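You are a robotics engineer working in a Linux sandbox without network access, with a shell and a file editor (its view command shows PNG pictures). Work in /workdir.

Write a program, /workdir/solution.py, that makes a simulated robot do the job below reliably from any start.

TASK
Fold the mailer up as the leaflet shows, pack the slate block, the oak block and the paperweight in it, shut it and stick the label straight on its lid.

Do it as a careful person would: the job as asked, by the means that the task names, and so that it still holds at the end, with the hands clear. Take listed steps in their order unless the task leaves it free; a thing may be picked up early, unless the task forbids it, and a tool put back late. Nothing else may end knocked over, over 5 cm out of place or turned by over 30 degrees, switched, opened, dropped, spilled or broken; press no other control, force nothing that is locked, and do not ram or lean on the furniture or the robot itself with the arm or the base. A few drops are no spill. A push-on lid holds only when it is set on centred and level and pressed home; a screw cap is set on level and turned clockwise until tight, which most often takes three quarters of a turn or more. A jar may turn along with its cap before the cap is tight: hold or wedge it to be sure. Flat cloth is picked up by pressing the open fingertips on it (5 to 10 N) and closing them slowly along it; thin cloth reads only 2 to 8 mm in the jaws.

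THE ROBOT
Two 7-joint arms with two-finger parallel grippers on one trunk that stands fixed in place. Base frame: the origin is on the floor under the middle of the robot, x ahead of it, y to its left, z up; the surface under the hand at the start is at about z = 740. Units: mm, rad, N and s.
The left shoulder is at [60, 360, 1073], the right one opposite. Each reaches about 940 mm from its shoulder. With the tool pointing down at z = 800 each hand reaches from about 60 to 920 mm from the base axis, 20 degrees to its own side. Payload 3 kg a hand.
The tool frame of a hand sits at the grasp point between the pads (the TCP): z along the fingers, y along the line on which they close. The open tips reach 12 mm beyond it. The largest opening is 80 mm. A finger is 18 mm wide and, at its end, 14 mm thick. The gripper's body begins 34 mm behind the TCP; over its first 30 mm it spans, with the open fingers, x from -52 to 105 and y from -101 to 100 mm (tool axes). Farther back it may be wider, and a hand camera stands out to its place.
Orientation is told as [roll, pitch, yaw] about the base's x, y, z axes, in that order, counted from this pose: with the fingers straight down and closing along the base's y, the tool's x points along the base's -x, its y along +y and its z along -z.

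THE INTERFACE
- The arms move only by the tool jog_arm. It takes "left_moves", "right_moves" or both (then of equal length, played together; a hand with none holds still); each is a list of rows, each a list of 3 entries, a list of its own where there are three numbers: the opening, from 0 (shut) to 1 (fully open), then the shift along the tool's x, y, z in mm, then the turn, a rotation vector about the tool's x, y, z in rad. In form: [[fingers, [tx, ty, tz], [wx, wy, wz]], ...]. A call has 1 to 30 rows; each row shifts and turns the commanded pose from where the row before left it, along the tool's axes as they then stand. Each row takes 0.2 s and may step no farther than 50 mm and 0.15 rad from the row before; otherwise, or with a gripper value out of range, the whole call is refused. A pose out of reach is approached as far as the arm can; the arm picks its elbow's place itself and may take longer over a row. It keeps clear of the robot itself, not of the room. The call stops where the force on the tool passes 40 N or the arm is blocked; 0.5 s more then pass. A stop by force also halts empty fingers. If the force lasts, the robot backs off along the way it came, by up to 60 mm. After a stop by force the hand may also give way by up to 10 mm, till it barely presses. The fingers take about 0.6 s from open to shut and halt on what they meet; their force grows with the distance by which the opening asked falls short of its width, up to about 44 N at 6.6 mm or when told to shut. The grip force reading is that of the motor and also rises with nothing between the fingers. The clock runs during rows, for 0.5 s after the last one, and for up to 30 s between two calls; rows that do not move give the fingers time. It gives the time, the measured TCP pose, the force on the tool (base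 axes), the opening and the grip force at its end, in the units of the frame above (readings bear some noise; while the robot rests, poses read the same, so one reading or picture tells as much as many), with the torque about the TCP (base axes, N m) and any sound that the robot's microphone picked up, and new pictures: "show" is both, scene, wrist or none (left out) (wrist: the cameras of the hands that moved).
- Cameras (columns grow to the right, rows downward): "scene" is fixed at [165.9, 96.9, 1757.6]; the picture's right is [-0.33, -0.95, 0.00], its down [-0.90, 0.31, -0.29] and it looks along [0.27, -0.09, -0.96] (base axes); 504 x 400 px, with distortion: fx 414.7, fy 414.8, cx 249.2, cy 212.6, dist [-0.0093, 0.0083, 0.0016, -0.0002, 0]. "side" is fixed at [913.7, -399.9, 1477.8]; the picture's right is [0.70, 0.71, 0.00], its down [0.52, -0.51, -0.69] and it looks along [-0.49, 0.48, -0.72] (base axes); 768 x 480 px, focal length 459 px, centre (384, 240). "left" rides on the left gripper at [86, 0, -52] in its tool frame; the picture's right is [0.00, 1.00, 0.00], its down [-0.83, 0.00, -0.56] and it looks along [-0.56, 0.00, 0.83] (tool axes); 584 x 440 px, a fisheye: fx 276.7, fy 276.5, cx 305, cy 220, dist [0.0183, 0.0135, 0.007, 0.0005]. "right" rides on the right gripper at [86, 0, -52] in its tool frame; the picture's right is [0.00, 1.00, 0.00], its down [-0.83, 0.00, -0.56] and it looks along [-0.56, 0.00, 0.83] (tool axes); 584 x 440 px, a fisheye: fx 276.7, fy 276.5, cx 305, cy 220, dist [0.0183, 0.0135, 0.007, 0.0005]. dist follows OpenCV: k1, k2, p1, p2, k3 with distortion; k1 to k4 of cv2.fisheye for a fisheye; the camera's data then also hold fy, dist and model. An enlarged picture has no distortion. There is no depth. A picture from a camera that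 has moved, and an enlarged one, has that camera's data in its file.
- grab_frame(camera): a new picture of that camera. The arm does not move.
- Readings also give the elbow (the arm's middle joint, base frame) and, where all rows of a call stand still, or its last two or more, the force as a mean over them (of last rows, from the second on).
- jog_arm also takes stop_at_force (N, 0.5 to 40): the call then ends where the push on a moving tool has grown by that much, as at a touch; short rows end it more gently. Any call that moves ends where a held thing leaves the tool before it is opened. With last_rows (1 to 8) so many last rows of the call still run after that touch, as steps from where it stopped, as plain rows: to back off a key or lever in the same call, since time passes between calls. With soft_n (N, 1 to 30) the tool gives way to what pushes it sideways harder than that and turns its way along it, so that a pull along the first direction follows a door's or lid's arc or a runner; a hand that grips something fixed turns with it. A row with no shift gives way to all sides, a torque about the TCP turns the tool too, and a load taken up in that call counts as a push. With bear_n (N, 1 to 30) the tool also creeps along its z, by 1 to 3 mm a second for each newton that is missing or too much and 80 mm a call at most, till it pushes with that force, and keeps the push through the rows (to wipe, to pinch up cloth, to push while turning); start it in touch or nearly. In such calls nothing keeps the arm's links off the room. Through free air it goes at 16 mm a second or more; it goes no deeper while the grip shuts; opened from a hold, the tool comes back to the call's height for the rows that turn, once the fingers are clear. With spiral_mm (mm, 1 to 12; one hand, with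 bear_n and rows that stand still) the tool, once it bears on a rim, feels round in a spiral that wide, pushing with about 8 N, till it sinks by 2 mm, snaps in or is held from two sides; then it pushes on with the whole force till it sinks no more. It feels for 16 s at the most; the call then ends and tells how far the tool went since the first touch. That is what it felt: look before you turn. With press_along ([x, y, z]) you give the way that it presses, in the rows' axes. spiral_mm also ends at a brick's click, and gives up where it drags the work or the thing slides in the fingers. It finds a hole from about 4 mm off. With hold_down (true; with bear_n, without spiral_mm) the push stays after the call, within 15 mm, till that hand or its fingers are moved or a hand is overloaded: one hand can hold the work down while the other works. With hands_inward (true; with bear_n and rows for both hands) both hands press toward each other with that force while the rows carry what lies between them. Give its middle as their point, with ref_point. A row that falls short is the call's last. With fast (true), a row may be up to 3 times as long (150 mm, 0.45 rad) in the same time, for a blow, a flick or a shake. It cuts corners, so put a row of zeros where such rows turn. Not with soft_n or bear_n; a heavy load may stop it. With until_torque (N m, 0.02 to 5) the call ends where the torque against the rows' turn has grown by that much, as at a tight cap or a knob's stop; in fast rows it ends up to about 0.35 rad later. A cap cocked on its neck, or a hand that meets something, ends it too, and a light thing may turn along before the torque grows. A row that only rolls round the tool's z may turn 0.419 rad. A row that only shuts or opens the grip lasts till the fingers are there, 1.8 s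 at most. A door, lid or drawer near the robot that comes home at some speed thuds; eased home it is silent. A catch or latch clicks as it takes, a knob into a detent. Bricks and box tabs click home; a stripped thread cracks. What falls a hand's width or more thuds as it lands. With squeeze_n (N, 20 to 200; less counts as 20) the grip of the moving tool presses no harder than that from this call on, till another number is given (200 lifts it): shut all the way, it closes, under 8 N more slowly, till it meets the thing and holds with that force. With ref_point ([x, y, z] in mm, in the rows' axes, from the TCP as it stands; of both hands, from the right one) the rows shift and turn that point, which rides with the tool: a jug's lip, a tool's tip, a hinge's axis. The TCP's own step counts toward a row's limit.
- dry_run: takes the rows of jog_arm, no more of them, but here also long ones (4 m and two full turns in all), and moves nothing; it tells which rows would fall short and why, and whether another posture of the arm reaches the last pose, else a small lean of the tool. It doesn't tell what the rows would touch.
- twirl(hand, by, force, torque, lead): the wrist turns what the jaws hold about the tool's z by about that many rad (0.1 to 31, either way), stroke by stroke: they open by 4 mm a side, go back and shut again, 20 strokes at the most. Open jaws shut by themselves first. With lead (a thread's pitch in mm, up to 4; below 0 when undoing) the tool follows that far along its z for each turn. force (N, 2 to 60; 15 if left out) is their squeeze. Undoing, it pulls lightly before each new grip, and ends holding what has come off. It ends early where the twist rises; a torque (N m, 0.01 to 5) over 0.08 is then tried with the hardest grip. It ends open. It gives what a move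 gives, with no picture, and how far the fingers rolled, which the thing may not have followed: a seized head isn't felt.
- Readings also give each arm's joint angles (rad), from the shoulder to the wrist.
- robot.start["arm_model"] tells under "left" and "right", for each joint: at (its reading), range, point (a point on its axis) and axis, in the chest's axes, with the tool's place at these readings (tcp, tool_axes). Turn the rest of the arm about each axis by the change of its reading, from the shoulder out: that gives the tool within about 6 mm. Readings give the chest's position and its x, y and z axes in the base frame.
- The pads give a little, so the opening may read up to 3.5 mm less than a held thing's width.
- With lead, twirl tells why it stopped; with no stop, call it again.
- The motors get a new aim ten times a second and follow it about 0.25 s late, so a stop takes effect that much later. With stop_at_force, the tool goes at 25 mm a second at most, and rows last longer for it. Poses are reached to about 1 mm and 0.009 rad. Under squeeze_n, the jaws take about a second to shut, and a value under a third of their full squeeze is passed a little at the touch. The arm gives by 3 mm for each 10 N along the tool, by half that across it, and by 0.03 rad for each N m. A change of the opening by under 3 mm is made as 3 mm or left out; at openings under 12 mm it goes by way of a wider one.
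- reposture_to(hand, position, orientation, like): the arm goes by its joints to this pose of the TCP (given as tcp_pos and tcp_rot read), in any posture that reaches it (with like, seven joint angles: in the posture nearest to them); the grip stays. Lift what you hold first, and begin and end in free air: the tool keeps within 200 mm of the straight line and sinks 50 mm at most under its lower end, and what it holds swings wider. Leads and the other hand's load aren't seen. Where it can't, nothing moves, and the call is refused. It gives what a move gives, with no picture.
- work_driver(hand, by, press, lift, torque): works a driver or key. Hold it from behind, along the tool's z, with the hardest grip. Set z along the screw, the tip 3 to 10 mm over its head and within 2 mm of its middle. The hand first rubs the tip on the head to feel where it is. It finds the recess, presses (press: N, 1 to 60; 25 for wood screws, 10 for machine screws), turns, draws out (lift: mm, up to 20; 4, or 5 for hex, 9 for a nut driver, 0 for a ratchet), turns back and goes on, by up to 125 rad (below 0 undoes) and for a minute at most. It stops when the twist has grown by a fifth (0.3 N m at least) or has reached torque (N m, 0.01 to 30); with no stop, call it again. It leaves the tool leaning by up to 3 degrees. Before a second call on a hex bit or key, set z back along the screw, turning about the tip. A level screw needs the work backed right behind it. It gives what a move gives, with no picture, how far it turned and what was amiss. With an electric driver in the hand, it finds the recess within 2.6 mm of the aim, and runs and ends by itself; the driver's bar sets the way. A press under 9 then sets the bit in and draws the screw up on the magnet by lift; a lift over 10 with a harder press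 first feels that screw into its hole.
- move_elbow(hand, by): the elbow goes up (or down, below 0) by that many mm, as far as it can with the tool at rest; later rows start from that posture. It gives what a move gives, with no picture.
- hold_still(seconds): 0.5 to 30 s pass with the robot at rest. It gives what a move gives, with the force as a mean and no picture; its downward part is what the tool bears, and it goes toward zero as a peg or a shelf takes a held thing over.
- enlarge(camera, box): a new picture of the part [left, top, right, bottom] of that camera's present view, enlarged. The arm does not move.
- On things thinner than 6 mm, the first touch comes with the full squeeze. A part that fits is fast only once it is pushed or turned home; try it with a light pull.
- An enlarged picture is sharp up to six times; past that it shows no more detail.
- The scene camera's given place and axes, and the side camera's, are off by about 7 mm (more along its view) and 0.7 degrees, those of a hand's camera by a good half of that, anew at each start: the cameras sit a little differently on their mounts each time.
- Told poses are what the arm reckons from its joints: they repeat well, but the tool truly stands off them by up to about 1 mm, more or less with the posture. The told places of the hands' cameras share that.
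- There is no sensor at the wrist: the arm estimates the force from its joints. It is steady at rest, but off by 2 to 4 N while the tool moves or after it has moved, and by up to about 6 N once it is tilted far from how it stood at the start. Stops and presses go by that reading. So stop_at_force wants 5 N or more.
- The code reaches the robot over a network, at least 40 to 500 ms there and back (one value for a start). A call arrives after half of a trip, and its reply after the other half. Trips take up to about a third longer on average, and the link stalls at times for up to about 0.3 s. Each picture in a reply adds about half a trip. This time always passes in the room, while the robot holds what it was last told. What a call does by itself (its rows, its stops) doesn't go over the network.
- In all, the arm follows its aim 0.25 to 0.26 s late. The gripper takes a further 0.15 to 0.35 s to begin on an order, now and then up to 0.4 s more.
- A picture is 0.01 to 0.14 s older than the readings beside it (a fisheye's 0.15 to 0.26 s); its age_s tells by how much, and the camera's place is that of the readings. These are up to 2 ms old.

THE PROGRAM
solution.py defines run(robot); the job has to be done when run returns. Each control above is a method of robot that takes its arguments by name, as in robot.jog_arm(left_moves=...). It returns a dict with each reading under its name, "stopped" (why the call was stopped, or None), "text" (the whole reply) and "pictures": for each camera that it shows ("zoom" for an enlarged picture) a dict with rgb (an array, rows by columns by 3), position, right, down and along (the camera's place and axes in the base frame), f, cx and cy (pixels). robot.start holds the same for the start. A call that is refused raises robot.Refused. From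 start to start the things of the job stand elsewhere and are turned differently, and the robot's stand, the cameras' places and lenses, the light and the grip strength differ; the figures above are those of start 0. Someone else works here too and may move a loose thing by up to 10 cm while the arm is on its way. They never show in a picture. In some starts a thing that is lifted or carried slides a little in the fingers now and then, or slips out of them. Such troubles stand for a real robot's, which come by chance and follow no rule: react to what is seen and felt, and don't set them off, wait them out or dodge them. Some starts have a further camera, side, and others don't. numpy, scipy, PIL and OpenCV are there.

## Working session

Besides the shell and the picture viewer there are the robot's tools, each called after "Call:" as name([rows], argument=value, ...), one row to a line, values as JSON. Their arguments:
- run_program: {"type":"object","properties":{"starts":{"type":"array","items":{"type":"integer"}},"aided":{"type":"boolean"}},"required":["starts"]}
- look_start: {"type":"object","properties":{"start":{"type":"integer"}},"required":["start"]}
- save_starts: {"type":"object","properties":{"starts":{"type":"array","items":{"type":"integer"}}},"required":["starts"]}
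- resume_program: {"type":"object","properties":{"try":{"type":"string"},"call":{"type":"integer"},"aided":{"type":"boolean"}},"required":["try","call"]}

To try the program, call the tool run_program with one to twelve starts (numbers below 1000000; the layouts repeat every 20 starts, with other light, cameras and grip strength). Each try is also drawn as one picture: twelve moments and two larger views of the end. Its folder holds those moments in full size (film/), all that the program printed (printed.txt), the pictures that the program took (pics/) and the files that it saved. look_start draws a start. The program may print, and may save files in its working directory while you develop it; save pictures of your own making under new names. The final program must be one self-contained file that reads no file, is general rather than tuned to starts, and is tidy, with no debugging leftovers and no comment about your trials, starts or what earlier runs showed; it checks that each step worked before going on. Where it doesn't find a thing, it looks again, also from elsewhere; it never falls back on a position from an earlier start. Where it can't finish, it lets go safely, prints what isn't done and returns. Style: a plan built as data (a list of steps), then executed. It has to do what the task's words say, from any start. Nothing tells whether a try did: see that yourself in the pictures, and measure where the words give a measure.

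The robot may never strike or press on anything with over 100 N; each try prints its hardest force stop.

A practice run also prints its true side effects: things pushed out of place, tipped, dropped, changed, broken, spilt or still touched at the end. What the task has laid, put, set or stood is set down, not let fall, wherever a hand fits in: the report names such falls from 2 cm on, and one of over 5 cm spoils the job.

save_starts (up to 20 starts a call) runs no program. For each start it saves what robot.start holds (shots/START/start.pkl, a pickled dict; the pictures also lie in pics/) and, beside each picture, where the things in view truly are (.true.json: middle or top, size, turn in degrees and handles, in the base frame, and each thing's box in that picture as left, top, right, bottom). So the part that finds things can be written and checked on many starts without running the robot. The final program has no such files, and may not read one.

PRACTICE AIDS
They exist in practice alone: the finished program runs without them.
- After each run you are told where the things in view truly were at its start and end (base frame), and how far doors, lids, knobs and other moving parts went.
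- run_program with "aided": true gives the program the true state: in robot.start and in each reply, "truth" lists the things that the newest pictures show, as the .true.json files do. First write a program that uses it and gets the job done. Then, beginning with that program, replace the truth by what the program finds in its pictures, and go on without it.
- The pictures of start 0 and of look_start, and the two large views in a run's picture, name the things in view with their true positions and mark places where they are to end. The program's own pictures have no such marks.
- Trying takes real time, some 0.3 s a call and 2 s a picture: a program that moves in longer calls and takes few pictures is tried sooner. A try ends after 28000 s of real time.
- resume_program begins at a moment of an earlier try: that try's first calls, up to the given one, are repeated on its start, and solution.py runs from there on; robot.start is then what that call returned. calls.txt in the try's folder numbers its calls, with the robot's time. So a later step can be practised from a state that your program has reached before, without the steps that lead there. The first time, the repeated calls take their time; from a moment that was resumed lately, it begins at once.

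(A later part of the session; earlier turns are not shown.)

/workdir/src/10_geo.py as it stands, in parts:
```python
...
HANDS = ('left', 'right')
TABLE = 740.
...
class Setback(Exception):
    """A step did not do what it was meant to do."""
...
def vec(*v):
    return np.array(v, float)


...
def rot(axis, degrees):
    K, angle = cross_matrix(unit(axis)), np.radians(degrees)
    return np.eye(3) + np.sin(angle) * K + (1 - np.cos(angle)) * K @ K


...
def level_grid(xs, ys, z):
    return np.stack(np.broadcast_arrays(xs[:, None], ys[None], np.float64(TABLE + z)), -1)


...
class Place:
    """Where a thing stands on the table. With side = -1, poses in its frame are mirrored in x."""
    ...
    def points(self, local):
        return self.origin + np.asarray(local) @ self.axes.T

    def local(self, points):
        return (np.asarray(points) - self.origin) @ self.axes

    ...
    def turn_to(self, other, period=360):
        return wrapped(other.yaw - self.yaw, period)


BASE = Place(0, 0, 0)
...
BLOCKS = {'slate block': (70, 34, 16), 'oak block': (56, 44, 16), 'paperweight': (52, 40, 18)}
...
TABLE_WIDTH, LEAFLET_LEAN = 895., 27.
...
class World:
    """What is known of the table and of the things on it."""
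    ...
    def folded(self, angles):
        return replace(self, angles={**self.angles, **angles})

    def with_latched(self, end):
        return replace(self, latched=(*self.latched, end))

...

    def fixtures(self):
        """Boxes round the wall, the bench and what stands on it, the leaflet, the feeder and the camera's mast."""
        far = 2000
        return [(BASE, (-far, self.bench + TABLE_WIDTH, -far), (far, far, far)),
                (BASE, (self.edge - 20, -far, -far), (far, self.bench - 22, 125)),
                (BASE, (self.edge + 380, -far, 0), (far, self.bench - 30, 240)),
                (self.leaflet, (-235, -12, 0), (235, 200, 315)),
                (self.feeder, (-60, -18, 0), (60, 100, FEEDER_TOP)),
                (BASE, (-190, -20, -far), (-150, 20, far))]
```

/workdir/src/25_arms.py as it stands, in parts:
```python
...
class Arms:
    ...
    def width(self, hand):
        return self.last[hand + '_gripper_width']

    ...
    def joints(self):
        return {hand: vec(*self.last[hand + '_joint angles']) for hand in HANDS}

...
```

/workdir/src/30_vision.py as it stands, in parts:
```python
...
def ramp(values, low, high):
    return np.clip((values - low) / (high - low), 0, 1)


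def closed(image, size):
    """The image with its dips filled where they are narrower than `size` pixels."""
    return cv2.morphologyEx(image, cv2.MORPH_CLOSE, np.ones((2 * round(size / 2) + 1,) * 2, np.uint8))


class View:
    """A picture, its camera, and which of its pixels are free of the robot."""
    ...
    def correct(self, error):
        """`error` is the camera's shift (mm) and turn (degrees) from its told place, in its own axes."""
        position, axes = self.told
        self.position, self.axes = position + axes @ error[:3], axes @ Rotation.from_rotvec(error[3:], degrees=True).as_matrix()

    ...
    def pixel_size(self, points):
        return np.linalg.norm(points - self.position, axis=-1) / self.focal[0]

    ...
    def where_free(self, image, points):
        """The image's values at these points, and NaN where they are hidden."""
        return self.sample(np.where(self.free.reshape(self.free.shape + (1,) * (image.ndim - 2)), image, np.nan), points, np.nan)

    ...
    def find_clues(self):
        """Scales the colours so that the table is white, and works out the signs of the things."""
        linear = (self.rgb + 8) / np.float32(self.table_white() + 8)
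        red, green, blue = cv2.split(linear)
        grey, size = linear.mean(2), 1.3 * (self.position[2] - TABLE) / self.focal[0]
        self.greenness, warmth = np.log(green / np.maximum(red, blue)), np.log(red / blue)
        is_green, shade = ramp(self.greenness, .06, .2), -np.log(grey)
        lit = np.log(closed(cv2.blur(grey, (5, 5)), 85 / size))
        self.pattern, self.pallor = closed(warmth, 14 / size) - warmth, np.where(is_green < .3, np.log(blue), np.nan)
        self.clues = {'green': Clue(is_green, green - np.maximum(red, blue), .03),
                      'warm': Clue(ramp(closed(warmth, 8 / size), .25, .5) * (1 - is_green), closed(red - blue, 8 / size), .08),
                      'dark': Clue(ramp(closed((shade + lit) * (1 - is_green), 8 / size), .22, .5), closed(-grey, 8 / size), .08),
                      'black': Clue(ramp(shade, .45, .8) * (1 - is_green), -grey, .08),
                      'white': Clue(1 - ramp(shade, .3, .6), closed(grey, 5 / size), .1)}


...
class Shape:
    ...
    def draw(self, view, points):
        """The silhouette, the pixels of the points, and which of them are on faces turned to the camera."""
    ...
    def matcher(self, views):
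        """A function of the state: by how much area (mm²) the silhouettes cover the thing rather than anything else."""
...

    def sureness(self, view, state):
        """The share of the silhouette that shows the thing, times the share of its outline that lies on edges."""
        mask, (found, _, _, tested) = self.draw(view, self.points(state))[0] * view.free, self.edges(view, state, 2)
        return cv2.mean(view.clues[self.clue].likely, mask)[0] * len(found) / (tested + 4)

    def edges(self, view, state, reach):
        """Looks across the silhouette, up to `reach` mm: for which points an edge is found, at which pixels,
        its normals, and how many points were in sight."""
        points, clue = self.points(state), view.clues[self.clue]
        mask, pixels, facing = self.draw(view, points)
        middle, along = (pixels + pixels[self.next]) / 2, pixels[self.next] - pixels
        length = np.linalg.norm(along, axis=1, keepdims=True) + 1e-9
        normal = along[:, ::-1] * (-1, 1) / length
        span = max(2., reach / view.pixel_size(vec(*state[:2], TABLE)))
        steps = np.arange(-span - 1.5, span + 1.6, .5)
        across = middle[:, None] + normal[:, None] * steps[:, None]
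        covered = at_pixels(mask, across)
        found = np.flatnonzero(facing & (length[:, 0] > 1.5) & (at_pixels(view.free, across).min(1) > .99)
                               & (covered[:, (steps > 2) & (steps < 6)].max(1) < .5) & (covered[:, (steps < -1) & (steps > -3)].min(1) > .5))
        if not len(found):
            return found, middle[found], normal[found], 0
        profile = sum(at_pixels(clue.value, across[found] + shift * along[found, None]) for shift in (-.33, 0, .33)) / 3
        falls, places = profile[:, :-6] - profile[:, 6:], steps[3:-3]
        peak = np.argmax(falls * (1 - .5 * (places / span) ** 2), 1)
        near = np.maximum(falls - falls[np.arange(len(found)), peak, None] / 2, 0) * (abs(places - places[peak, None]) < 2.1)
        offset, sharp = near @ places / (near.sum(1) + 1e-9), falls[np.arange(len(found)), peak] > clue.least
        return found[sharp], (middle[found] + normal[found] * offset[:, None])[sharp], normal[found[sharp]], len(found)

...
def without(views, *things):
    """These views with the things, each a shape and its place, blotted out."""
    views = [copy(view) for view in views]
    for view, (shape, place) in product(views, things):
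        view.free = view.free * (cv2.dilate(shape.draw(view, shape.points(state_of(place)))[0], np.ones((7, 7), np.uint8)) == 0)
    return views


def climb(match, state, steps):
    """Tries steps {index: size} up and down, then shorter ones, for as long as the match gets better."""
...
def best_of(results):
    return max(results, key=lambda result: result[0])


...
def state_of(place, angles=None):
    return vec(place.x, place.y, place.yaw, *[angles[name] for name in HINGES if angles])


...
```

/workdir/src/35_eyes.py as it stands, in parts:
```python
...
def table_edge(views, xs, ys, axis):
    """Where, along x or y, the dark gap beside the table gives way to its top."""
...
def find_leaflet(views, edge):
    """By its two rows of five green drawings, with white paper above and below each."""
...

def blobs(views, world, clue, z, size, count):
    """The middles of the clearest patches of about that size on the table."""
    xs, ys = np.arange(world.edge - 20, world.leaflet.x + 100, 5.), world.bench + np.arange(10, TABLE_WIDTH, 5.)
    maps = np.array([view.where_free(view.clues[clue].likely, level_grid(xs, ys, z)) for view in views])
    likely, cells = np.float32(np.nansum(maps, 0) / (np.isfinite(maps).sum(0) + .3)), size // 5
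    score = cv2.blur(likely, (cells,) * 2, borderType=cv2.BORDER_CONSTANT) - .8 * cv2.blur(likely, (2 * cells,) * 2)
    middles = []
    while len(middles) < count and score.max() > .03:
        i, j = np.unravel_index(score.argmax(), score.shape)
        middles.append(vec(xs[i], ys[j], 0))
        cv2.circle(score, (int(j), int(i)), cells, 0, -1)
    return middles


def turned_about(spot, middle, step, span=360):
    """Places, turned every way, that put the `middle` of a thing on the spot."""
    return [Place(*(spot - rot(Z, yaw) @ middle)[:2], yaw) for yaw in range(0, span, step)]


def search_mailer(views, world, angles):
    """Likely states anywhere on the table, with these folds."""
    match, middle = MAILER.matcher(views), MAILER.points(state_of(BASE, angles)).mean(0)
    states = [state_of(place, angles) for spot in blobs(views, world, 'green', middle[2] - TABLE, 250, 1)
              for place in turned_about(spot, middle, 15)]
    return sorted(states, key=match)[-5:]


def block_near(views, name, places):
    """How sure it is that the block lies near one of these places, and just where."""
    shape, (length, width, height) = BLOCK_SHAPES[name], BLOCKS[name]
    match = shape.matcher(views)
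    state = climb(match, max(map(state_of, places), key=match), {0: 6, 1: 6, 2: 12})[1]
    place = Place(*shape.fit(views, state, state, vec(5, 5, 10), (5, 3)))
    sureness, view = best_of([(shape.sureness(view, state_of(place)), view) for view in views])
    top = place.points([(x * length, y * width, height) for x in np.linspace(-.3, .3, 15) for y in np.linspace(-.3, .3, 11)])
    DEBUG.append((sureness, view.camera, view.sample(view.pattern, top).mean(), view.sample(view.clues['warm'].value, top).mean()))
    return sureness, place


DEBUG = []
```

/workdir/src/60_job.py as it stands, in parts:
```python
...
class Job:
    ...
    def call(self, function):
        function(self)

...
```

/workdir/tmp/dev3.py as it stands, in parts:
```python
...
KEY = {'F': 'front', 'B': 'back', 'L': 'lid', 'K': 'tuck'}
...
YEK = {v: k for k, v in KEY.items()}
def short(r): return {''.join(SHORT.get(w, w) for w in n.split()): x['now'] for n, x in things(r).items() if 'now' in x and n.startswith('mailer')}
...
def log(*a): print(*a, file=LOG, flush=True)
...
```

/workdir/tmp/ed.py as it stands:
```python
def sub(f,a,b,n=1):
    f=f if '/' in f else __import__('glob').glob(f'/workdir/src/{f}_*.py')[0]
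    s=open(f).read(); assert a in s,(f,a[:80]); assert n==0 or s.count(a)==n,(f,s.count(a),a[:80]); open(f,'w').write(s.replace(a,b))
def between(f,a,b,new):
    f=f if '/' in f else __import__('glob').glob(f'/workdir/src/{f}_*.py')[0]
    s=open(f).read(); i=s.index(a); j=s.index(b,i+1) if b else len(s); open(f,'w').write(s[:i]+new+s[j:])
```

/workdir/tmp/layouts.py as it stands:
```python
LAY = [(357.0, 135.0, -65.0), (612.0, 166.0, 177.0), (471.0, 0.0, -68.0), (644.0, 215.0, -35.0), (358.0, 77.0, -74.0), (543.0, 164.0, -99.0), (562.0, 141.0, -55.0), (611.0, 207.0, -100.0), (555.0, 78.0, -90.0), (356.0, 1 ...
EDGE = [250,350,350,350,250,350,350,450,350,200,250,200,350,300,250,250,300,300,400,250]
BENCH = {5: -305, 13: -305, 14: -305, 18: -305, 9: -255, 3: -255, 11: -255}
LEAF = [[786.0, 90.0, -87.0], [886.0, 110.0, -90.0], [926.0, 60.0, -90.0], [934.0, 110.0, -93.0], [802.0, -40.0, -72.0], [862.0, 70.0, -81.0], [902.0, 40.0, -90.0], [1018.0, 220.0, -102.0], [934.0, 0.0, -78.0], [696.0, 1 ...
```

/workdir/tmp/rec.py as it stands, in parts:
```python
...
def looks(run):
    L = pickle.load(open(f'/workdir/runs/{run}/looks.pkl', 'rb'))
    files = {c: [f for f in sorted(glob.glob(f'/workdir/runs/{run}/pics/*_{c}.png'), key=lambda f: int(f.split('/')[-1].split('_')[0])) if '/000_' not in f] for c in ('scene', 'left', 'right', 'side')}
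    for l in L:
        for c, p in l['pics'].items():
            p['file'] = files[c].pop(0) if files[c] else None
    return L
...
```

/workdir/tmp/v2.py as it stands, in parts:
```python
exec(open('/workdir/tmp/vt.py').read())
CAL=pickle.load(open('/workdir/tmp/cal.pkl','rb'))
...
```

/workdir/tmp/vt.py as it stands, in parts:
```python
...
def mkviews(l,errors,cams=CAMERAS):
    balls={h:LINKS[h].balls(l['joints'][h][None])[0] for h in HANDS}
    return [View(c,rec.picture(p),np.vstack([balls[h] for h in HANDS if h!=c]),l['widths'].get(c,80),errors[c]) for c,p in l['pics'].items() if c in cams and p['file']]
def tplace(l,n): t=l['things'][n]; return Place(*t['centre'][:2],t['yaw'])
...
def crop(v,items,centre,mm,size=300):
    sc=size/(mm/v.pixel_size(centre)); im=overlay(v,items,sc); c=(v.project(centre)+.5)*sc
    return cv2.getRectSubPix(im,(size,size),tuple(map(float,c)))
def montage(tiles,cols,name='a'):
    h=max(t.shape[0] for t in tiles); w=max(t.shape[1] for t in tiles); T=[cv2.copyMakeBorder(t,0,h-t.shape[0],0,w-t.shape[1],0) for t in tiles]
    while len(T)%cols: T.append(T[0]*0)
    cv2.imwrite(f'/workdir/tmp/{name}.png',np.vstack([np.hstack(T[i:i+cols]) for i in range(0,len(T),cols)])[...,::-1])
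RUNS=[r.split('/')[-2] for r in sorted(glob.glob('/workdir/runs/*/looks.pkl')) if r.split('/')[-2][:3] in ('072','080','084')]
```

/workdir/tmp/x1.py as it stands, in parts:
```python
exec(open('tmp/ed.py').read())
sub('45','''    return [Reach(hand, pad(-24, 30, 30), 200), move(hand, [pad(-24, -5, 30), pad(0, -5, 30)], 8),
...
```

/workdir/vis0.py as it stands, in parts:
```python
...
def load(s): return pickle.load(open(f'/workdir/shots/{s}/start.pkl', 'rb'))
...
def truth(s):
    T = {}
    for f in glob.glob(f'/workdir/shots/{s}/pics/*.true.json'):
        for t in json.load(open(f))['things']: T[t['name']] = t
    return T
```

View /workdir/tmp/a.png

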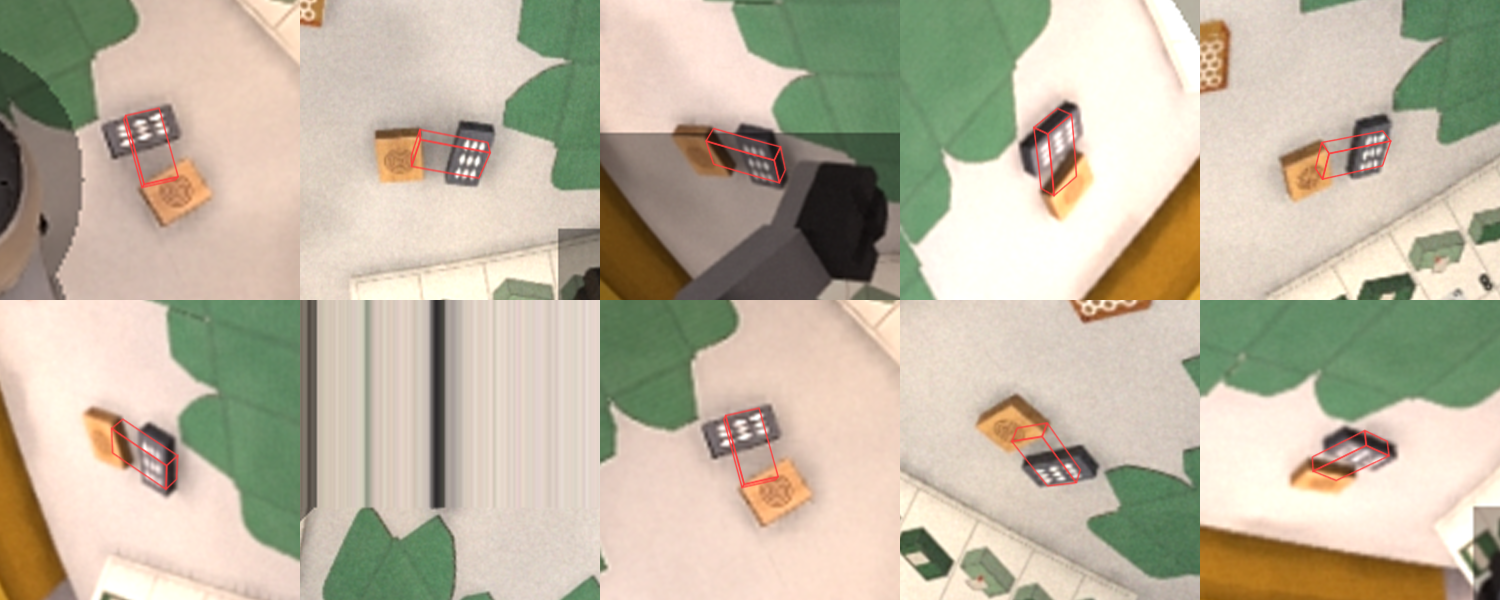

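```bash
cd /workdir && python3 - <<'EOF'
exec(open('tmp/ed.py').read())
sub('30',"        is_green, shade = ramp(self.greenness, .06, .2), -np.log(grey)\n","        is_green, is_warm, shade = ramp(self.greenness, .06, .2), ramp(closed(warmth, 8 / size), .25, .5), -np.log(grey)\n")
sub('30',"Clue(ramp(closed(warmth, 8 / size), .25, .5) * (1 - is_green),","Clue(is_warm * (1 - is_green),")
sub('30',"8 / size), .22, .5), closed(-grey, 8 / size), .08),","8 / size), .22, .5) * (1 - is_warm),\n                                   closed(-grey, 8 / size), .08),")
between('30','    def sureness(self, view, state):','    def edges(','''    def sureness(self, views, state):
        """The share of the silhouette that shows the thing, times the share of its outline that lies on edges, in the two best views."""
        shares = []
        for view in views:
            mask, (found, _, _, tested) = self.draw(view, self.points(state))[0] * view.free, self.edges(view, state, 2)
            shares.append(cv2.mean(view.clues[self.clue].likely, mask)[0] * len(found) / (tested + 4))
        return np.mean(sorted(shares)[-2:])

''')
between('35','def blobs(',None,'''def blobs(views, world, clue, z, size, count):
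    """The middles of the clearest patches of about that size on the table."""
    grid = level_grid(np.arange(world.edge - 60, world.leaflet.x + 100, 5.), world.bench + np.arange(10, TABLE_WIDTH, 5.), z)
    maps = np.array([view.where_free(view.clues[clue].likely, grid) for view in views])
    likely, middles = np.float32(np.nansum(maps, 0) / (np.isfinite(maps).sum(0) + .3)), []
    inner, outer = (cv2.blur(likely, (side // 5,) * 2, borderType=cv2.BORDER_CONSTANT) for side in (size, 3 * size))
    score = inner - .7 * outer
    while len(middles) < count and score.max() > .1:
        distance = np.linalg.norm(grid - grid.reshape(-1, 3)[score.argmax()], axis=2)
        middles.append(np.average(grid[distance < size], 0, likely[distance < size]))
        score[distance < 1.1 * size] = 0
    return middles


def turned_about(spot, step, span=360, middle=(0, 0, 0)):
    """Places, turned every way, that put the `middle` of a thing on the spot."""
    return [Place(*(spot - rot(Z, yaw) @ middle)[:2], yaw) for yaw in range(0, span, step)]


def rigid_fit(shape, match, views, places, step):
    """How sure it is that the shape lies near one of these places, and just where."""
    state = climb(match, max(map(state_of, places), key=match), {0: step, 1: step, 2: 10})[1]
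    state = shape.fit(views, state, state, vec(5, 5, 10), (step, 3))
    return shape.sureness(views, state), Place(*state)


def block_near(views, name, places):
    shape = BLOCK_SHAPES[name]
    fits = [rigid_fit(shape, shape.matcher(views), views, places, 6)]
    if name != 'slate block':
        fits.append(rigid_fit(shape, shape.matcher(views), views, [Place(fits[0][1].x, fits[0][1].y, fits[0][1].yaw + 90)], 6))
    return best_of(fits)


def speckle(views, place):
    """How strong the pattern on a block's top is: the paperweight has a white one, the oak block hardly any."""
    top = place.points([(x, y, 17) for x in range(-16, 17, 2) for y in range(-12, 13, 2)])
    seen = sorted([(view.pixel_size(place.origin), view.where_free(view.pattern, top).mean()) for view in views])
    return np.mean([strength for _, strength in seen if np.isfinite(strength)][:2] or 0)


def find_blocks(views, world, hints):
    """The places of those blocks that are seen on the table, near the places hinted at for each or elsewhere."""
    def is_new(sureness, place):
        return (sureness > SURE and place.y > world.bench + 10 and not world.is_in_mailer(place)
                and all(place.distance(other) > 30 for other in found.values()))

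    found = {}
    for name, places in hints.items():
        sureness, place = block_near(views, name, places) if places else (0, None)
        if is_new(sureness, place) and min(map(place.distance, places)) < 25:
            found[name] = place
    for name in [name for name in reversed(hints) if name not in found]:
        spots = blobs(views, world, BLOCK_SHAPES[name].clue, 10, 40, 5)
        fits = [fit for fit in (block_near(views, name, turned_about(spot, 20, 180)) for spot in spots) if is_new(*fit)]
        if fits:
            found[name] = best_of([(sureness + 2 * (name == 'paperweight') * speckle(views, place), place) for sureness, place in fits])[1]
    return {name: found[name] for name in hints if name in found}


def find_feeder(views, world):
    """It is nearly square, so it is the label that tells which way it faces."""
    body, label = FEEDER.matcher(views), LABEL.matcher(views)
    sureness, place = rigid_fit(FEEDER, body, views, [world.feeder], 8)
    if sureness < SURE or place.distance(world.feeder) > 25:
        places = [place for spot in blobs(views, world, 'black', 45, 110, 2) for place in turned_about(spot, 15, 360, (0, 41, 0))]
        sureness, place = rigid_fit(FEEDER, lambda state: body(state) + 2 * label(state), views, places + [world.feeder], 12)
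    return place if sureness > SURE else None


def search_mailer(views, world, angles):
    """Likely states anywhere on the table, with these folds."""
    match, middle = MAILER.matcher(views), MAILER.points(state_of(BASE, angles)).mean(0) - TABLE * Z
    states = [state_of(place, angles) for spot in blobs(views, world, 'green', middle[2], 250, 1)
              for place in turned_about(spot, 15, 360, middle)]
    return sorted(states, key=match)[-6:]


def find_mailer(views, likely, other):
    """How sure it is of the mailer's state, and that state. Folds that no picture shows stay as in the likely world."""
    def merit(state):
        return match(state) - 3 * abs(state - expected)[3:].sum()

    def placed(states):
        return best_of([climb(merit, state, {0: 12, 1: 12, 2: 5}) for state in states])[1]

    match, expected = MAILER.matcher(views), state_of(likely.mailer, likely.angles)
    loose = np.array([not likely.is_fast(name) for name in HINGES])
    guesses = np.unique([state_of(a.mailer, b.angles) for a, b in product((likely, other), repeat=2)], axis=0)
    results = []
    for search in (False, True):
        state = placed([state for world in (likely, other) for state in search_mailer(views, likely, world.angles)] + [expected]
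                       if search else guesses)
        for _ in range(2):
            for index in 3 + np.flatnonzero(loose):
                angles = [state[index], expected[index], *range(0, 121, 10)]
                state = max([np.where(np.arange(len(state)) == index, angle, state) for angle in angles], key=merit)
            state = placed([state])
        state = MAILER.fit(views, state, state, np.r_[10, 10, 5, np.where(loose, 5, .3)])
        results.append((MAILER.sureness(views, state), state))
        if results[-1][0] > .8:
            break
    return best_of(results)


SURE = .5


class Eyes:
    """Takes pictures, and tells from them how things stand."""

    def __init__(self, arms, linkages):
        self.arms, self.linkages = arms, linkages
        self.errors = {camera: np.zeros(6) for camera in CAMERAS}

    def views(self, cameras=CAMERAS):
        balls, views = {hand: self.linkages[hand].balls(joints[None])[0] for hand, joints in self.arms.joints().items()}, []
        for camera in cameras:
            self.arms.call('grab_frame', camera=camera)
            views.append(View(camera, self.arms.last['pictures'][camera], np.vstack([balls[hand] for hand in HANDS if hand != camera]),
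                              self.arms.width(camera) if camera in HANDS else 0, self.errors[camera]))
        return views

    def bare_table(self, views):
        """A world of the table, the leaflet and the flat blank."""
        steep = [view for view in views if view.camera != 'left']
        edge = table_edge(steep, np.arange(130, 560, 5.), np.arange(-240, 500, 10.), 0)
        bench = table_edge(steep, np.arange(edge + 30, edge + 450, 10.), np.arange(-430, -170, 5.), 1)
        world = World(BASE, dict.fromkeys(HINGES, 0.), {}, Place(2000, 0, 0), edge, bench, find_leaflet(views, edge))
        views = without(views, (LEAFLET, world.leaflet))
        match, states = MAILER.matcher(views), search_mailer(views, world, world.angles)
        if not states:
            raise Setback('the mailer is not to be seen')
        return replace(world, mailer=Place(*best_of([climb(match, state, {0: 30, 1: 30, 2: 8}) for state in states])[1][:3]))

    def calibrate(self, views, world):
        """Finds how the cameras truly sit from their pictures of the flat blank."""
        blank, state = without(views, (LEAFLET, world.leaflet)), state_of(world.mailer, world.angles)
        state = MAILER.fit(blank, state, state, np.r_[50, 50, 20, np.full(len(HINGES), .1)], (20, 12, 6, 3), self.errors)
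        for view in views:
            view.correct(self.errors[view.camera])
        return replace(world, mailer=Place(*state[:3]))
''')
sub('10','''    def fixtures(self):''','''    def is_fast(self, hinge):
        """Whether a locked side wall holds this hinge."""
        if isinstance(hinge, tuple):
            return hinge[0] != 'wing' and hinge[1] in self.latched
        return hinge in ('front', 'back') and len(self.latched) == 2

    def is_in_mailer(self, place):
        return len(self.latched) == 2 and (abs(self.mailer.local(place.origin)[:2]) < (90, 50)).all()

    def fixtures(self):''')
EOF
cat > tmp/v1.py <<'EOF'
exec(open('/workdir/tmp/vt.py').read())
CAL={}
for r in RUNS[int(sys.argv[1])::2]:
    t0=time.time()
    L=rec.looks(r); n=int(r.split('start')[1])%20
    e=Eyes(None,None); E=e.errors
    G=[mkviews(l,E) for l in L[:4]]; V=sum(G,[])
    w0=e.bare_table(G[0]); w=e.bare_table(G[3]); w=e.calibrate(V,w); T=tplace(L[3],'mailer')
    W=without(V,(LEAFLET,w.leaflet)); f=find_feeder(W,w); w=replace(w,feeder=f); F=tplace(L[3],'label')
    B=find_blocks(without(W,(FEEDER,f)),w,{b:[] for b in BLOCKS}); w=replace(w,blocks=B)
    def d(a,b,p=360): return f'{a.x-b.x:.1f},{a.y-b.y:.1f},{b.turn_to(a,p):.1f}' if a else None
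    print(r,'m0',d(w0.mailer,T),'m',d(w.mailer,T),'leaf',d(w.leaflet,Place(*LEAF[n])),'f',d(f,F),f'{FEEDER.sureness(W,state_of(f)):.2f}',[(b[0],d(B.get(b),tplace(L[3],b),180),round(float(speckle(W,tplace(L[3],b))),2)) for b in BLOCKS],f'{time.time()-t0:.0f}s',flush=True)
    pickle.dump((E,w),open(f'/workdir/tmp/cal_{r}.pkl','wb'))
EOF
(python3 tmp/v1.py 0 > tmp/o0 2>&1 & python3 tmp/v1.py 1 > tmp/o1 2>&1; wait); cat tmp/o0 tmp/o1 | sort | grep -v Warn
```

```text
072_start0 m0 -2.7,-2.1,-0.2 m -0.7,-0.4,-0.2 leaf -8.0,-30.0,0.0 f -2.5,1.8,0.1 0.73 [('s', '1.8,1.7,0.7', 0.05), ('o', '1.9,2.1,-0.1', 0.03), ('p', '2.5,0.2,0.6', 0.27)] 18s
072_start12 m0 -4.4,-2.7,0.1 m -0.8,-0.4,0.4 leaf 5.0,-10.0,0.0 f -0.7,0.8,0.4 0.73 [('s', '-0.6,0.2,-0.1', 0.06), ('o', '-0.9,-0.4,0.2', 0.14), ('p', '-0.1,-0.6,1.3', 0.46)] 15s
072_start13 m0 -0.6,-2.2,0.0 m 0.6,0.3,-0.4 leaf 0.0,-20.0,3.0 f 8.9,4.3,0.2 0.73 [('s', '1.0,0.2,-0.2', 0.03), ('o', '1.2,-0.8,-1.3', 0.1), ('p', '0.6,-0.7,-0.6', 0.38)] 20s
072_start8 m0 -4.9,-2.3,0.0 m -0.5,-0.3,-0.9 leaf 8.0,-10.0,3.0 f 4.2,-1.2,-0.6 0.68 [('s', '-2.2,-3.3,-0.4', 0.04), ('o', '-1.5,-2.6,0.4', 0.06), ('p', '-2.7,-0.9,-0.0', 0.34)] 18s
080_start21 m0 0.6,-4.4,-0.2 m 0.7,0.4,0.3 leaf -3.0,10.0,0.0 f -2.0,1.3,0.1 0.75 [('s', '3.0,-0.6,-0.1', 0.04), ('o', '4.0,-1.3,-0.4', 0.06), ('p', '2.0,-0.8,-0.1', 0.31)] 13s
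080_start23 m0 -1.9,-3.2,-0.2 m -0.7,-0.6,0.0 leaf -8.0,-20.0,6.0 f 1.3,0.3,0.8 0.73 [('s', '-1.3,0.5,0.4', 0.04), ('o', '-0.9,0.3,0.2', 0.09), ('p', '-1.1,0.7,-0.5', 0.35)] 13s
080_start29 m0 -4.2,4.4,-1.0 m 0.4,-0.1,-0.5 leaf -5.0,0.0,-3.0 f 0.7,0.1,-0.3 0.71 [('s', '0.9,-0.9,0.0', 0.02), ('o', '-0.9,-0.9,-0.7', 0.03), ('p', '-0.9,-0.6,0.1', 0.28)] 16s
080_start31 m0 -4.3,0.7,0.6 m -0.7,-0.9,0.5 leaf -8.0,30.0,-6.0 f -0.9,0.6,0.5 0.74 [('s', '1.8,0.3,0.7', 0.07), ('o', '1.7,0.3,-0.5', 0.12), ('p', '0.8,-0.2,0.4', 0.35)] 14s
080_start36 m0 3.0,-5.2,1.0 m -0.0,-0.7,-0.2 leaf 5.0,0.0,0.0 f 1.1,2.0,0.3 0.75 [('s', '1.2,-1.4,0.2', 0.03), ('o', '0.5,-2.0,-0.4', 0.11), ('p', '-0.3,-1.1,0.1', 0.35)] 18s
084_start22 m0 2.6,0.5,0.0 m 0.1,0.1,0.4 leaf 2.0,10.0,0.0 f 8.8,2.6,0.3 0.69 [('s', '0.9,0.6,0.1', 0.05), ('o', '1.2,0.1,1.2', 0.08), ('p', '1.0,-0.5,-0.3', 0.32)] 16s
084_start27 m0 -1.3,5.2,0.2 m -0.6,0.8,-0.0 leaf -13.0,-10.0,0.0 f -0.4,1.0,-0.0 0.68 [('s', '-0.4,1.9,-0.5', 0.04), ('o', '-0.9,0.3,-0.7', 0.05), ('p', '-0.1,1.2,-1.7', 0.18)] 15s
084_start33 m0 -3.5,-4.1,-1.0 m -0.3,1.3,-0.5 leaf -5.0,0.0,0.0 f -0.8,1.4,-0.4 0.76 [('s', '-1.2,1.2,-0.4', 0.03), ('o', '-1.0,1.0,-2.3', 0.03), ('p', '-0.8,1.8,-1.2', 0.23)] 17s
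084_start38 m0 1.6,2.6,-0.2 m 0.2,-0.2,0.0 leaf 0.0,10.0,0.0 f -0.0,1.3,-0.8 0.76 [('s', '1.1,-0.8,0.3', 0.03), ('o', '1.2,-0.7,0.8', 0.06), ('p', '0.6,-1.2,0.8', 0.19)] 17s
084_start41 m0 -0.5,-8.7,0.2 m 0.9,0.2,0.1 leaf 5.0,10.0,-3.0 f 0.6,1.4,0.0 0.66 [('s', '1.7,-1.3,-0.4', 0.04), ('o', '1.8,-1.5,-0.4', 0.04), ('p', '1.1,-1.1,-0.2', 0.3)] 18s
084_start44 m0 -5.3,-4.1,0.4 m -1.1,0.1,0.4 leaf 0.0,10.0,3.0 f -1.2,1.8,0.6 0.76 [('s', '0.5,-0.3,0.6', 0.05), ('o', '2.4,-0.4,0.6', 0.05), ('p', '0.3,0.9,0.9', 0.17)] 16s
```

```bash
cd /workdir && python3 - <<'EOF'
exec(open('/workdir/tmp/vt.py').read())
for n in range(20):
    T=vis0.truth(n)
    if 'label feeder' in T:
        p=Place(*T['label']['centre'][:2],T['label']['yaw']); print(n,p.local(T['label feeder']['centre']),T['label feeder']['size'],T['label feeder']['yaw']-p.yaw, T['label']['size'])
EOF
cat > tmp/v3.py <<'EOF'
exec(open('/workdir/tmp/vt.py').read())
def true_angles(l): return {KEY[k]:v for k,v in short({'truth':list(l['things'].values())}).items()} if 0 else l['seen']
sel=[r for r in RUNS if any(a in r for a in sys.argv[2:])] if sys.argv[2:] else RUNS
for r in sel[int(sys.argv[1])::2]:
    L=rec.looks(r); E,w=pickle.load(open(f'/workdir/tmp/cal_{r}.pkl','rb')); prev=L[3]
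    for i,l in enumerate(L):
        if l['tag']!='look' or len(l['pics'])<3 or not all(p['file'] for p in l['pics'].values()): continue
        t0=time.time(); V=mkviews(l,E); T=tplace(l,'mailer')
        delta={k:v for k,v in l['hoped'].items() if l['before'].get(k)!=v and k in HINGES}
        moved=T.distance(tplace(prev,'mailer'))>15 or abs(T.turn_to(tplace(prev,'mailer')))>8
        hoped=replace(w.folded(delta),mailer=Place(T.x+3,T.y-3,T.yaw+2) if moved and l['ok'] else w.mailer)
        if l['ok']:
            for s in (1,-1):
                if l['hoped'][('inner',s)]>80 and s not in hoped.latched: hoped=hoped.with_latched(s)
        things=[(LEAFLET,w.leaflet),(FEEDER,w.feeder)]+[(BLOCK_SHAPES[b],tplace(l,b)) for b in BLOCKS if not hoped.is_in_mailer(tplace(l,b))]
        likely,other=(hoped,w) if l['ok'] else (w,hoped)
        s,st=find_mailer(without(V,*things),likely,other)
        w=replace(likely,mailer=Place(*st[:3]),angles=dict(zip(HINGES,st[3:])))
        loc=T.local(w.mailer.origin)
        diff=' '.join(f"{YEK[k]}{l['seen'].get(k,0):.0f}>{w.angles[k]:.0f}" for k in HINGES if abs(w.angles[k]-l['seen'].get(k,0))>3)
        print(r[4:],i,'ok' if l['ok'] else 'NO',f'{s:.2f} {loc[0]:.1f},{loc[1]:.1f},{T.turn_to(w.mailer):.1f}',diff,f'{time.time()-t0:.0f}s',flush=True); prev=l
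EOF
(python3 tmp/v3.py 0 44 22 > tmp/o0 2>&1 & python3 tmp/v3.py 1 44 22 > tmp/o1 2>&1; wait); cat tmp/o0 tmp/o1 | grep -v Warn
```

```text
0 [-0.6 40.2 37. ] [120.0, 118.0, 75.0] 0.0 [60.0, 85.0, 0.0]
1 [ 0. 40. 37.] [120.0, 118.0, 75.0] 0.0 [60.0, 85.0, 0.0]
2 [ 0.1 40.6 37. ] [120.0, 118.0, 75.0] 0.0 [60.0, 85.0, 0.0]
3 [-0.4 40.  37. ] [120.0, 118.0, 75.0] 0.0 [60.0, 85.0, 0.0]
4 [-0.2 40.  37. ] [120.0, 118.0, 75.0] 0.0 [60.0, 85.0, 0.0]
6 [-0.1 40.6 37. ] [120.0, 118.0, 75.0] 0.0 [60.0, 85.0, 0.0]
9 [ 0.  40.6 37. ] [120.0, 118.0, 75.0] 0.0 [60.0, 85.0, 0.0]
10 [ 0.5 39.8 37. ] [120.0, 118.0, 75.0] 0.0 [60.0, 85.0, 0.0]
11 [-0.9 40.7 37. ] [120.0, 118.0, 75.0] 0.0 [60.0, 85.0, 0.0]
12 [ 0.2 39.8 37. ] [120.0, 118.0, 75.0] 0.0 [60.0, 85.0, 0.0]
14 [-0.2 39.7 37. ] [120.0, 118.0, 75.0] 0.0 [60.0, 85.0, 0.0]
15 [-0.6 40.5 37. ] [120.0, 118.0, 75.0] 0.0 [60.0, 85.0, 0.0]
16 [-0.5 40.5 37. ] [120.0, 118.0, 75.0] 0.0 [60.0, 85.0, 0.0]
17 [ 0.8 41.3 37. ] [120.0, 118.0, 75.0] 0.0 [60.0, 85.0, 0.0]
18 [-0.1 40.3 37. ] [120.0, 118.0, 75.0] 0.0 [60.0, 85.0, 0.0]
19 [ 0.3 39.8 37. ] [120.0, 118.0, 75.0] 0.0 [60.0, 85.0, 0.0]
start22 4 ok 0.95 0.1,-0.1,0.4  3s
start22 5 ok 0.94 0.4,-0.3,0.3 F80>84 3s
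start22 7 ok 0.95 0.4,-0.4,0.2 F80>84 2s
start22 8 ok 0.93 0.3,0.4,0.4 F80>83 B67>78 L0>4 2s
start22 9 ok 0.93 -0.5,-0.3,-0.1 F80>94 B67>77 3s
start22 10 ok 0.94 0.1,0.9,0.2 F80>93 3s
start22 11 ok 0.93 0.6,0.3,0.1  2s
start22 12 ok 0.94 0.5,0.6,0.1 rBe87>93 2s
start22 13 ok 0.90 0.2,0.0,0.2  3s
start22 14 ok 0.90 0.7,0.2,0.2 lFe95>87 3s
start22 15 ok 0.90 -0.1,0.5,0.1 lFe95>90 2s
start22 16 ok 0.91 -0.2,0.3,-0.1 lT89>85 lI90>95 1s
start22 17 ok 0.91 -0.2,0.1,0.4 lT89>85 lI90>95 1s
start22 19 ok 0.88 -0.2,0.7,0.2 lT90>85 lI90>95 1s
start22 21 ok 0.86 -0.2,0.8,0.2 lT90>85 lI90>95 1s
start22 23 ok 0.83 -0.3,0.8,0.2 lT90>85 lI90>95 1s
start22 24 ok 0.81 0.1,0.6,-0.1 lT90>85 lI90>95 1s
start22 25 ok 0.82 0.3,0.2,0.2 lT93>85 lI86>95 1s
start22 26 ok 0.80 -0.5,0.5,0.2 lT95>85 lI84>95 5s
start22 27 ok 0.78 -0.7,0.7,0.2 lT95>85 lI84>95 5s
start22 28 ok 0.84 -0.1,1.0,0.5 lT95>85 lI85>95 1s
start22 29 ok 0.91 -0.9,-0.5,0.1 L92>113 lT94>85 lI86>95 1s
start22 33 ok 0.75 -0.2,-0.1,0.1 L92>123 rLw88>98 lT94>85 lI86>95 lLw89>98 4s
start44 4 NO 0.95 -0.7,-0.9,0.4  2s
start44 5 ok 0.95 -0.2,-0.3,0.3  4s
start44 6 ok 0.95 -0.6,-0.4,0.4 F80>83 3s
start44 8 ok 0.95 -0.7,-0.4,0.4 F80>83 2s
start44 10 ok 0.95 -0.4,-0.5,0.4 F80>83 2s
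start44 11 ok 0.94 -0.7,-0.1,0.0  3s
start44 12 ok 0.92 -1.0,0.6,0.4 B67>79 3s
start44 14 ok 0.93 -1.0,0.6,0.4 B67>80 3s
start44 15 ok 0.93 -0.5,-0.1,0.3 B67>77 3s
start44 16 ok 0.94 -0.6,0.7,0.3 rBe87>91 3s
start44 17 ok 0.93 -0.6,0.5,0.0 rBe87>91 3s
start44 18 ok 0.91 0.0,0.6,0.3  2s
start44 19 ok 0.89 0.1,-0.4,0.2 F89>99 rT90>85 2s
start44 20 ok 0.90 -0.7,-0.6,-0.0 F89>98 rT89>85 lBe87>99 2s
start44 21 ok 0.89 -0.8,-1.1,0.1 F89>97 rT89>85 lBe87>100 2s
start44 22 ok 0.89 -1.4,-0.5,0.1 F89>97 L0>3 rT89>85 lT81>85 2s
start44 24 ok 0.85 -1.0,-0.2,0.2 F89>97 L0>4 rT89>85 1s
start44 26 ok 0.79 -0.8,-0.1,0.2 F89>97 L0>4 rT88>85 4s
start44 28 ok 0.78 -1.1,-0.2,0.3 F89>97 L0>4 rT88>85 4s
start44 29 ok 0.74 -1.2,-0.8,0.6 F89>97 rT88>85 4s
start44 30 ok 0.77 -0.5,-1.3,0.3 F89>97 L35>38 rT92>85 lT92>85 5s
start44 31 ok 0.71 -0.2,0.0,0.2 F89>97 rT91>85 lT95>85 lLw40>63 4s
start44 32 ok 0.69 -0.9,0.2,0.2 F89>97 rT95>85 lT95>85 3s
start44 33 ok 0.82 -1.0,0.1,-0.1 F89>97 rT94>85 lT94>85 1s
start44 34 ok 0.89 -0.8,-0.3,0.1 F89>97 L91>111 rT93>85 lT93>85 1s
start44 38 ok 0.73 -0.9,-0.3,0.1 F89>97 L91>113 rT93>85 lT93>85 lLw88>91 3s
```

```bash
cd /workdir && ls runs/084_start44/pics | head -8; python3 - <<'EOF'
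import re
for r in ('084_start44','084_start22'):
    last={}; 
    for line in open(f'/workdir/runs/{r}/log.txt'):
        m=re.match(r'  (\d+) \S* (\w+) t=\d+ \[(.*?)\]',line)
        if m:
            for k,v in re.findall(r'(\w+)=(-?\d+)',m.group(3)): last[k]=(int(v),int(m.group(1)))
        elif ' > ' in line:
            n=int(line.split()[0]); print(r[-2:],n,' '.join(f'{k}={last[k][0]}({n-last[k][1]})' for k in ('F','B','L','K') if k in last),'>',line.split(' > ')[1][:25])
EOF
```

```text
000_left.json
000_left.png
000_right.json
000_right.png
000_scene.json
000_scene.png
000_side.json
000_side.png
44 16  > loosen the front wall  1,
44 39  > loosen the front wall  -1
44 63 F=15(4) > raise the front wall  1,l
44 87 F=82(4) > move the slate block asid
44 106 F=82(23) > move the paperweight asid
44 126 F=82(43) > slide the mailer (460,-5,
44 140 F=80(5) > raise the back wall  1,l,
44 182 F=82(10) B=80(4) L=12(10) > move the slate block asid
44 200 F=82(12) B=80(5) L=12(28) > slide the mailer (475,70,
44 214 F=80(5) B=78(5) L=12(42) > fold the right ears in  1
44 248 F=80(6) B=66(6) L=12(76) > raise the right side  1,l
44 269 F=80(5) B=66(5) L=12(97) > roll the right side in  1
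44 303 F=88(5) B=88(6) L=4(30) K=13(30) > slide the mailer (490,0,-
44 317 F=89(5) B=88(6) L=4(44) K=13(44) > fold the left ears in  -1
44 351 F=89(5) B=89(6) L=4(78) K=13(78) > raise the left side  -1,r
44 372 F=89(5) B=89(6) L=4(99) K=13(99) > roll the left side in  -1
44 398 F=89(5) B=89(6) L=4(125) K=13(125) > pack the slate block  r,0
44 419 F=89(5) B=89(6) L=4(146) K=13(146) > pack the oak block  r,0,1
44 439 F=89(5) B=89(5) L=4(166) K=13(166) > pack the paperweight  l,1
44 459 F=89(5) B=89(6) L=4(186) K=13(186) > crease the tuck  1,r,l m=
44 483 F=89(5) B=89(6) L=-5(14) K=46(0) > crease the lid  1,l m=25 
44 499 F=90(5) B=90(6) L=34(5) K=41(0) > crease the left wing  -1,
44 520 F=90(5) B=89(6) L=25(5) K=45(0) > crease the right wing  1,
44 541 F=90(5) B=89(5) L=23(4) K=42(0) > put the wings in  1,l,r m
44 555 F=90(5) B=89(5) L=39(4) K=43(0) > shut the lid  -1,r,l m=25
44 592 F=89(5) B=91(5) L=92(5) K=88(5) > stick the label on  1,r,l
22 16  > loosen the front wall  1,
22 40 F=13(4) > raise the front wall  1,l
22 63 F=82(4) > move the oak block aside 
22 81 F=82(12) > raise the back wall  -1,r
22 125 F=82(6) B=80(5) L=13(10) > slide the mailer (505,100
22 139 F=80(5) B=78(5) L=13(24) > fold the right ears in  1
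22 173 F=80(6) B=65(6) L=13(58) > slide the mailer (475,70,
22 188 F=80(5) B=66(5) L=13(73) > raise the right side  1,l
22 209 F=80(5) B=66(5) L=13(94) > roll the right side in  1
22 243 F=88(5) B=88(6) L=4(30) K=13(30) > fold the left ears in  -1
22 277 F=89(5) B=88(6) L=4(64) K=13(64) > raise the left side  -1,r
22 298 F=89(5) B=88(6) L=4(85) K=13(85) > roll the left side in  -1
22 324 F=89(5) B=89(6) L=4(111) K=13(111) > slide the mailer (520,60,
22 338 F=89(5) B=89(6) L=4(125) K=13(125) > pack the slate block  r,0
22 358 F=89(5) B=89(6) L=4(145) K=13(145) > pack the oak block  r,180
22 378 F=89(5) B=89(5) L=4(165) K=13(165) > pack the paperweight  r,1
22 398 F=89(5) B=89(6) L=4(185) K=13(185) > crease the tuck  1,r,l m=
22 422 F=89(5) B=89(6) L=-5(14) K=45(0) > crease the lid  -1,r m=25
22 438 F=90(5) B=91(6) L=35(0) K=42(0) > crease the left wing  -1,
22 459 F=90(5) B=89(6) L=25(0) K=45(0) > crease the right wing  1,
22 480 F=90(5) B=89(5) L=25(0) K=44(0) > put the wings in  1,l,r m
22 494 F=90(5) B=89(5) L=40(0) K=44(0) > shut the lid  -1,r,l m=25
22 534 F=89(6) B=91(6) L=92(0) K=88(6) > stick the label on  1,r,l
```

```bash
cd /workdir && cat > tmp/v2.py <<'EOF'
exec(open('/workdir/tmp/vt.py').read())
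tiles=[]
sq={('front ear',1):90,('back ear',1):90,('outer',1):90,('rim',1):88,('inner',1):92}
for r,i,ang in (('084_start22',9,{'front':80,'back':78}),('084_start44',19,{'front':89,'back':88,**sq})):
    L=rec.looks(r); E,w=pickle.load(open(f'/workdir/tmp/cal_{r}.pkl','rb'))
    V=mkviews(L[i],E); T=tplace(L[i],'mailer'); st=state_of(T,{**w.angles,**ang})
    for v in V: tiles.append(crop(v,[(MAILER,st)],T.points((0,-20,30)),300,500))
    for v in V:
        v.rgb=np.dstack([v.clues['green'].likely*200]*3); tiles.append(crop(v,[(MAILER,st)],T.points((0,-20,30)),300,500))
montage(tiles,3)
EOF
python3 tmp/v2.py
```

```text
(no output)
```

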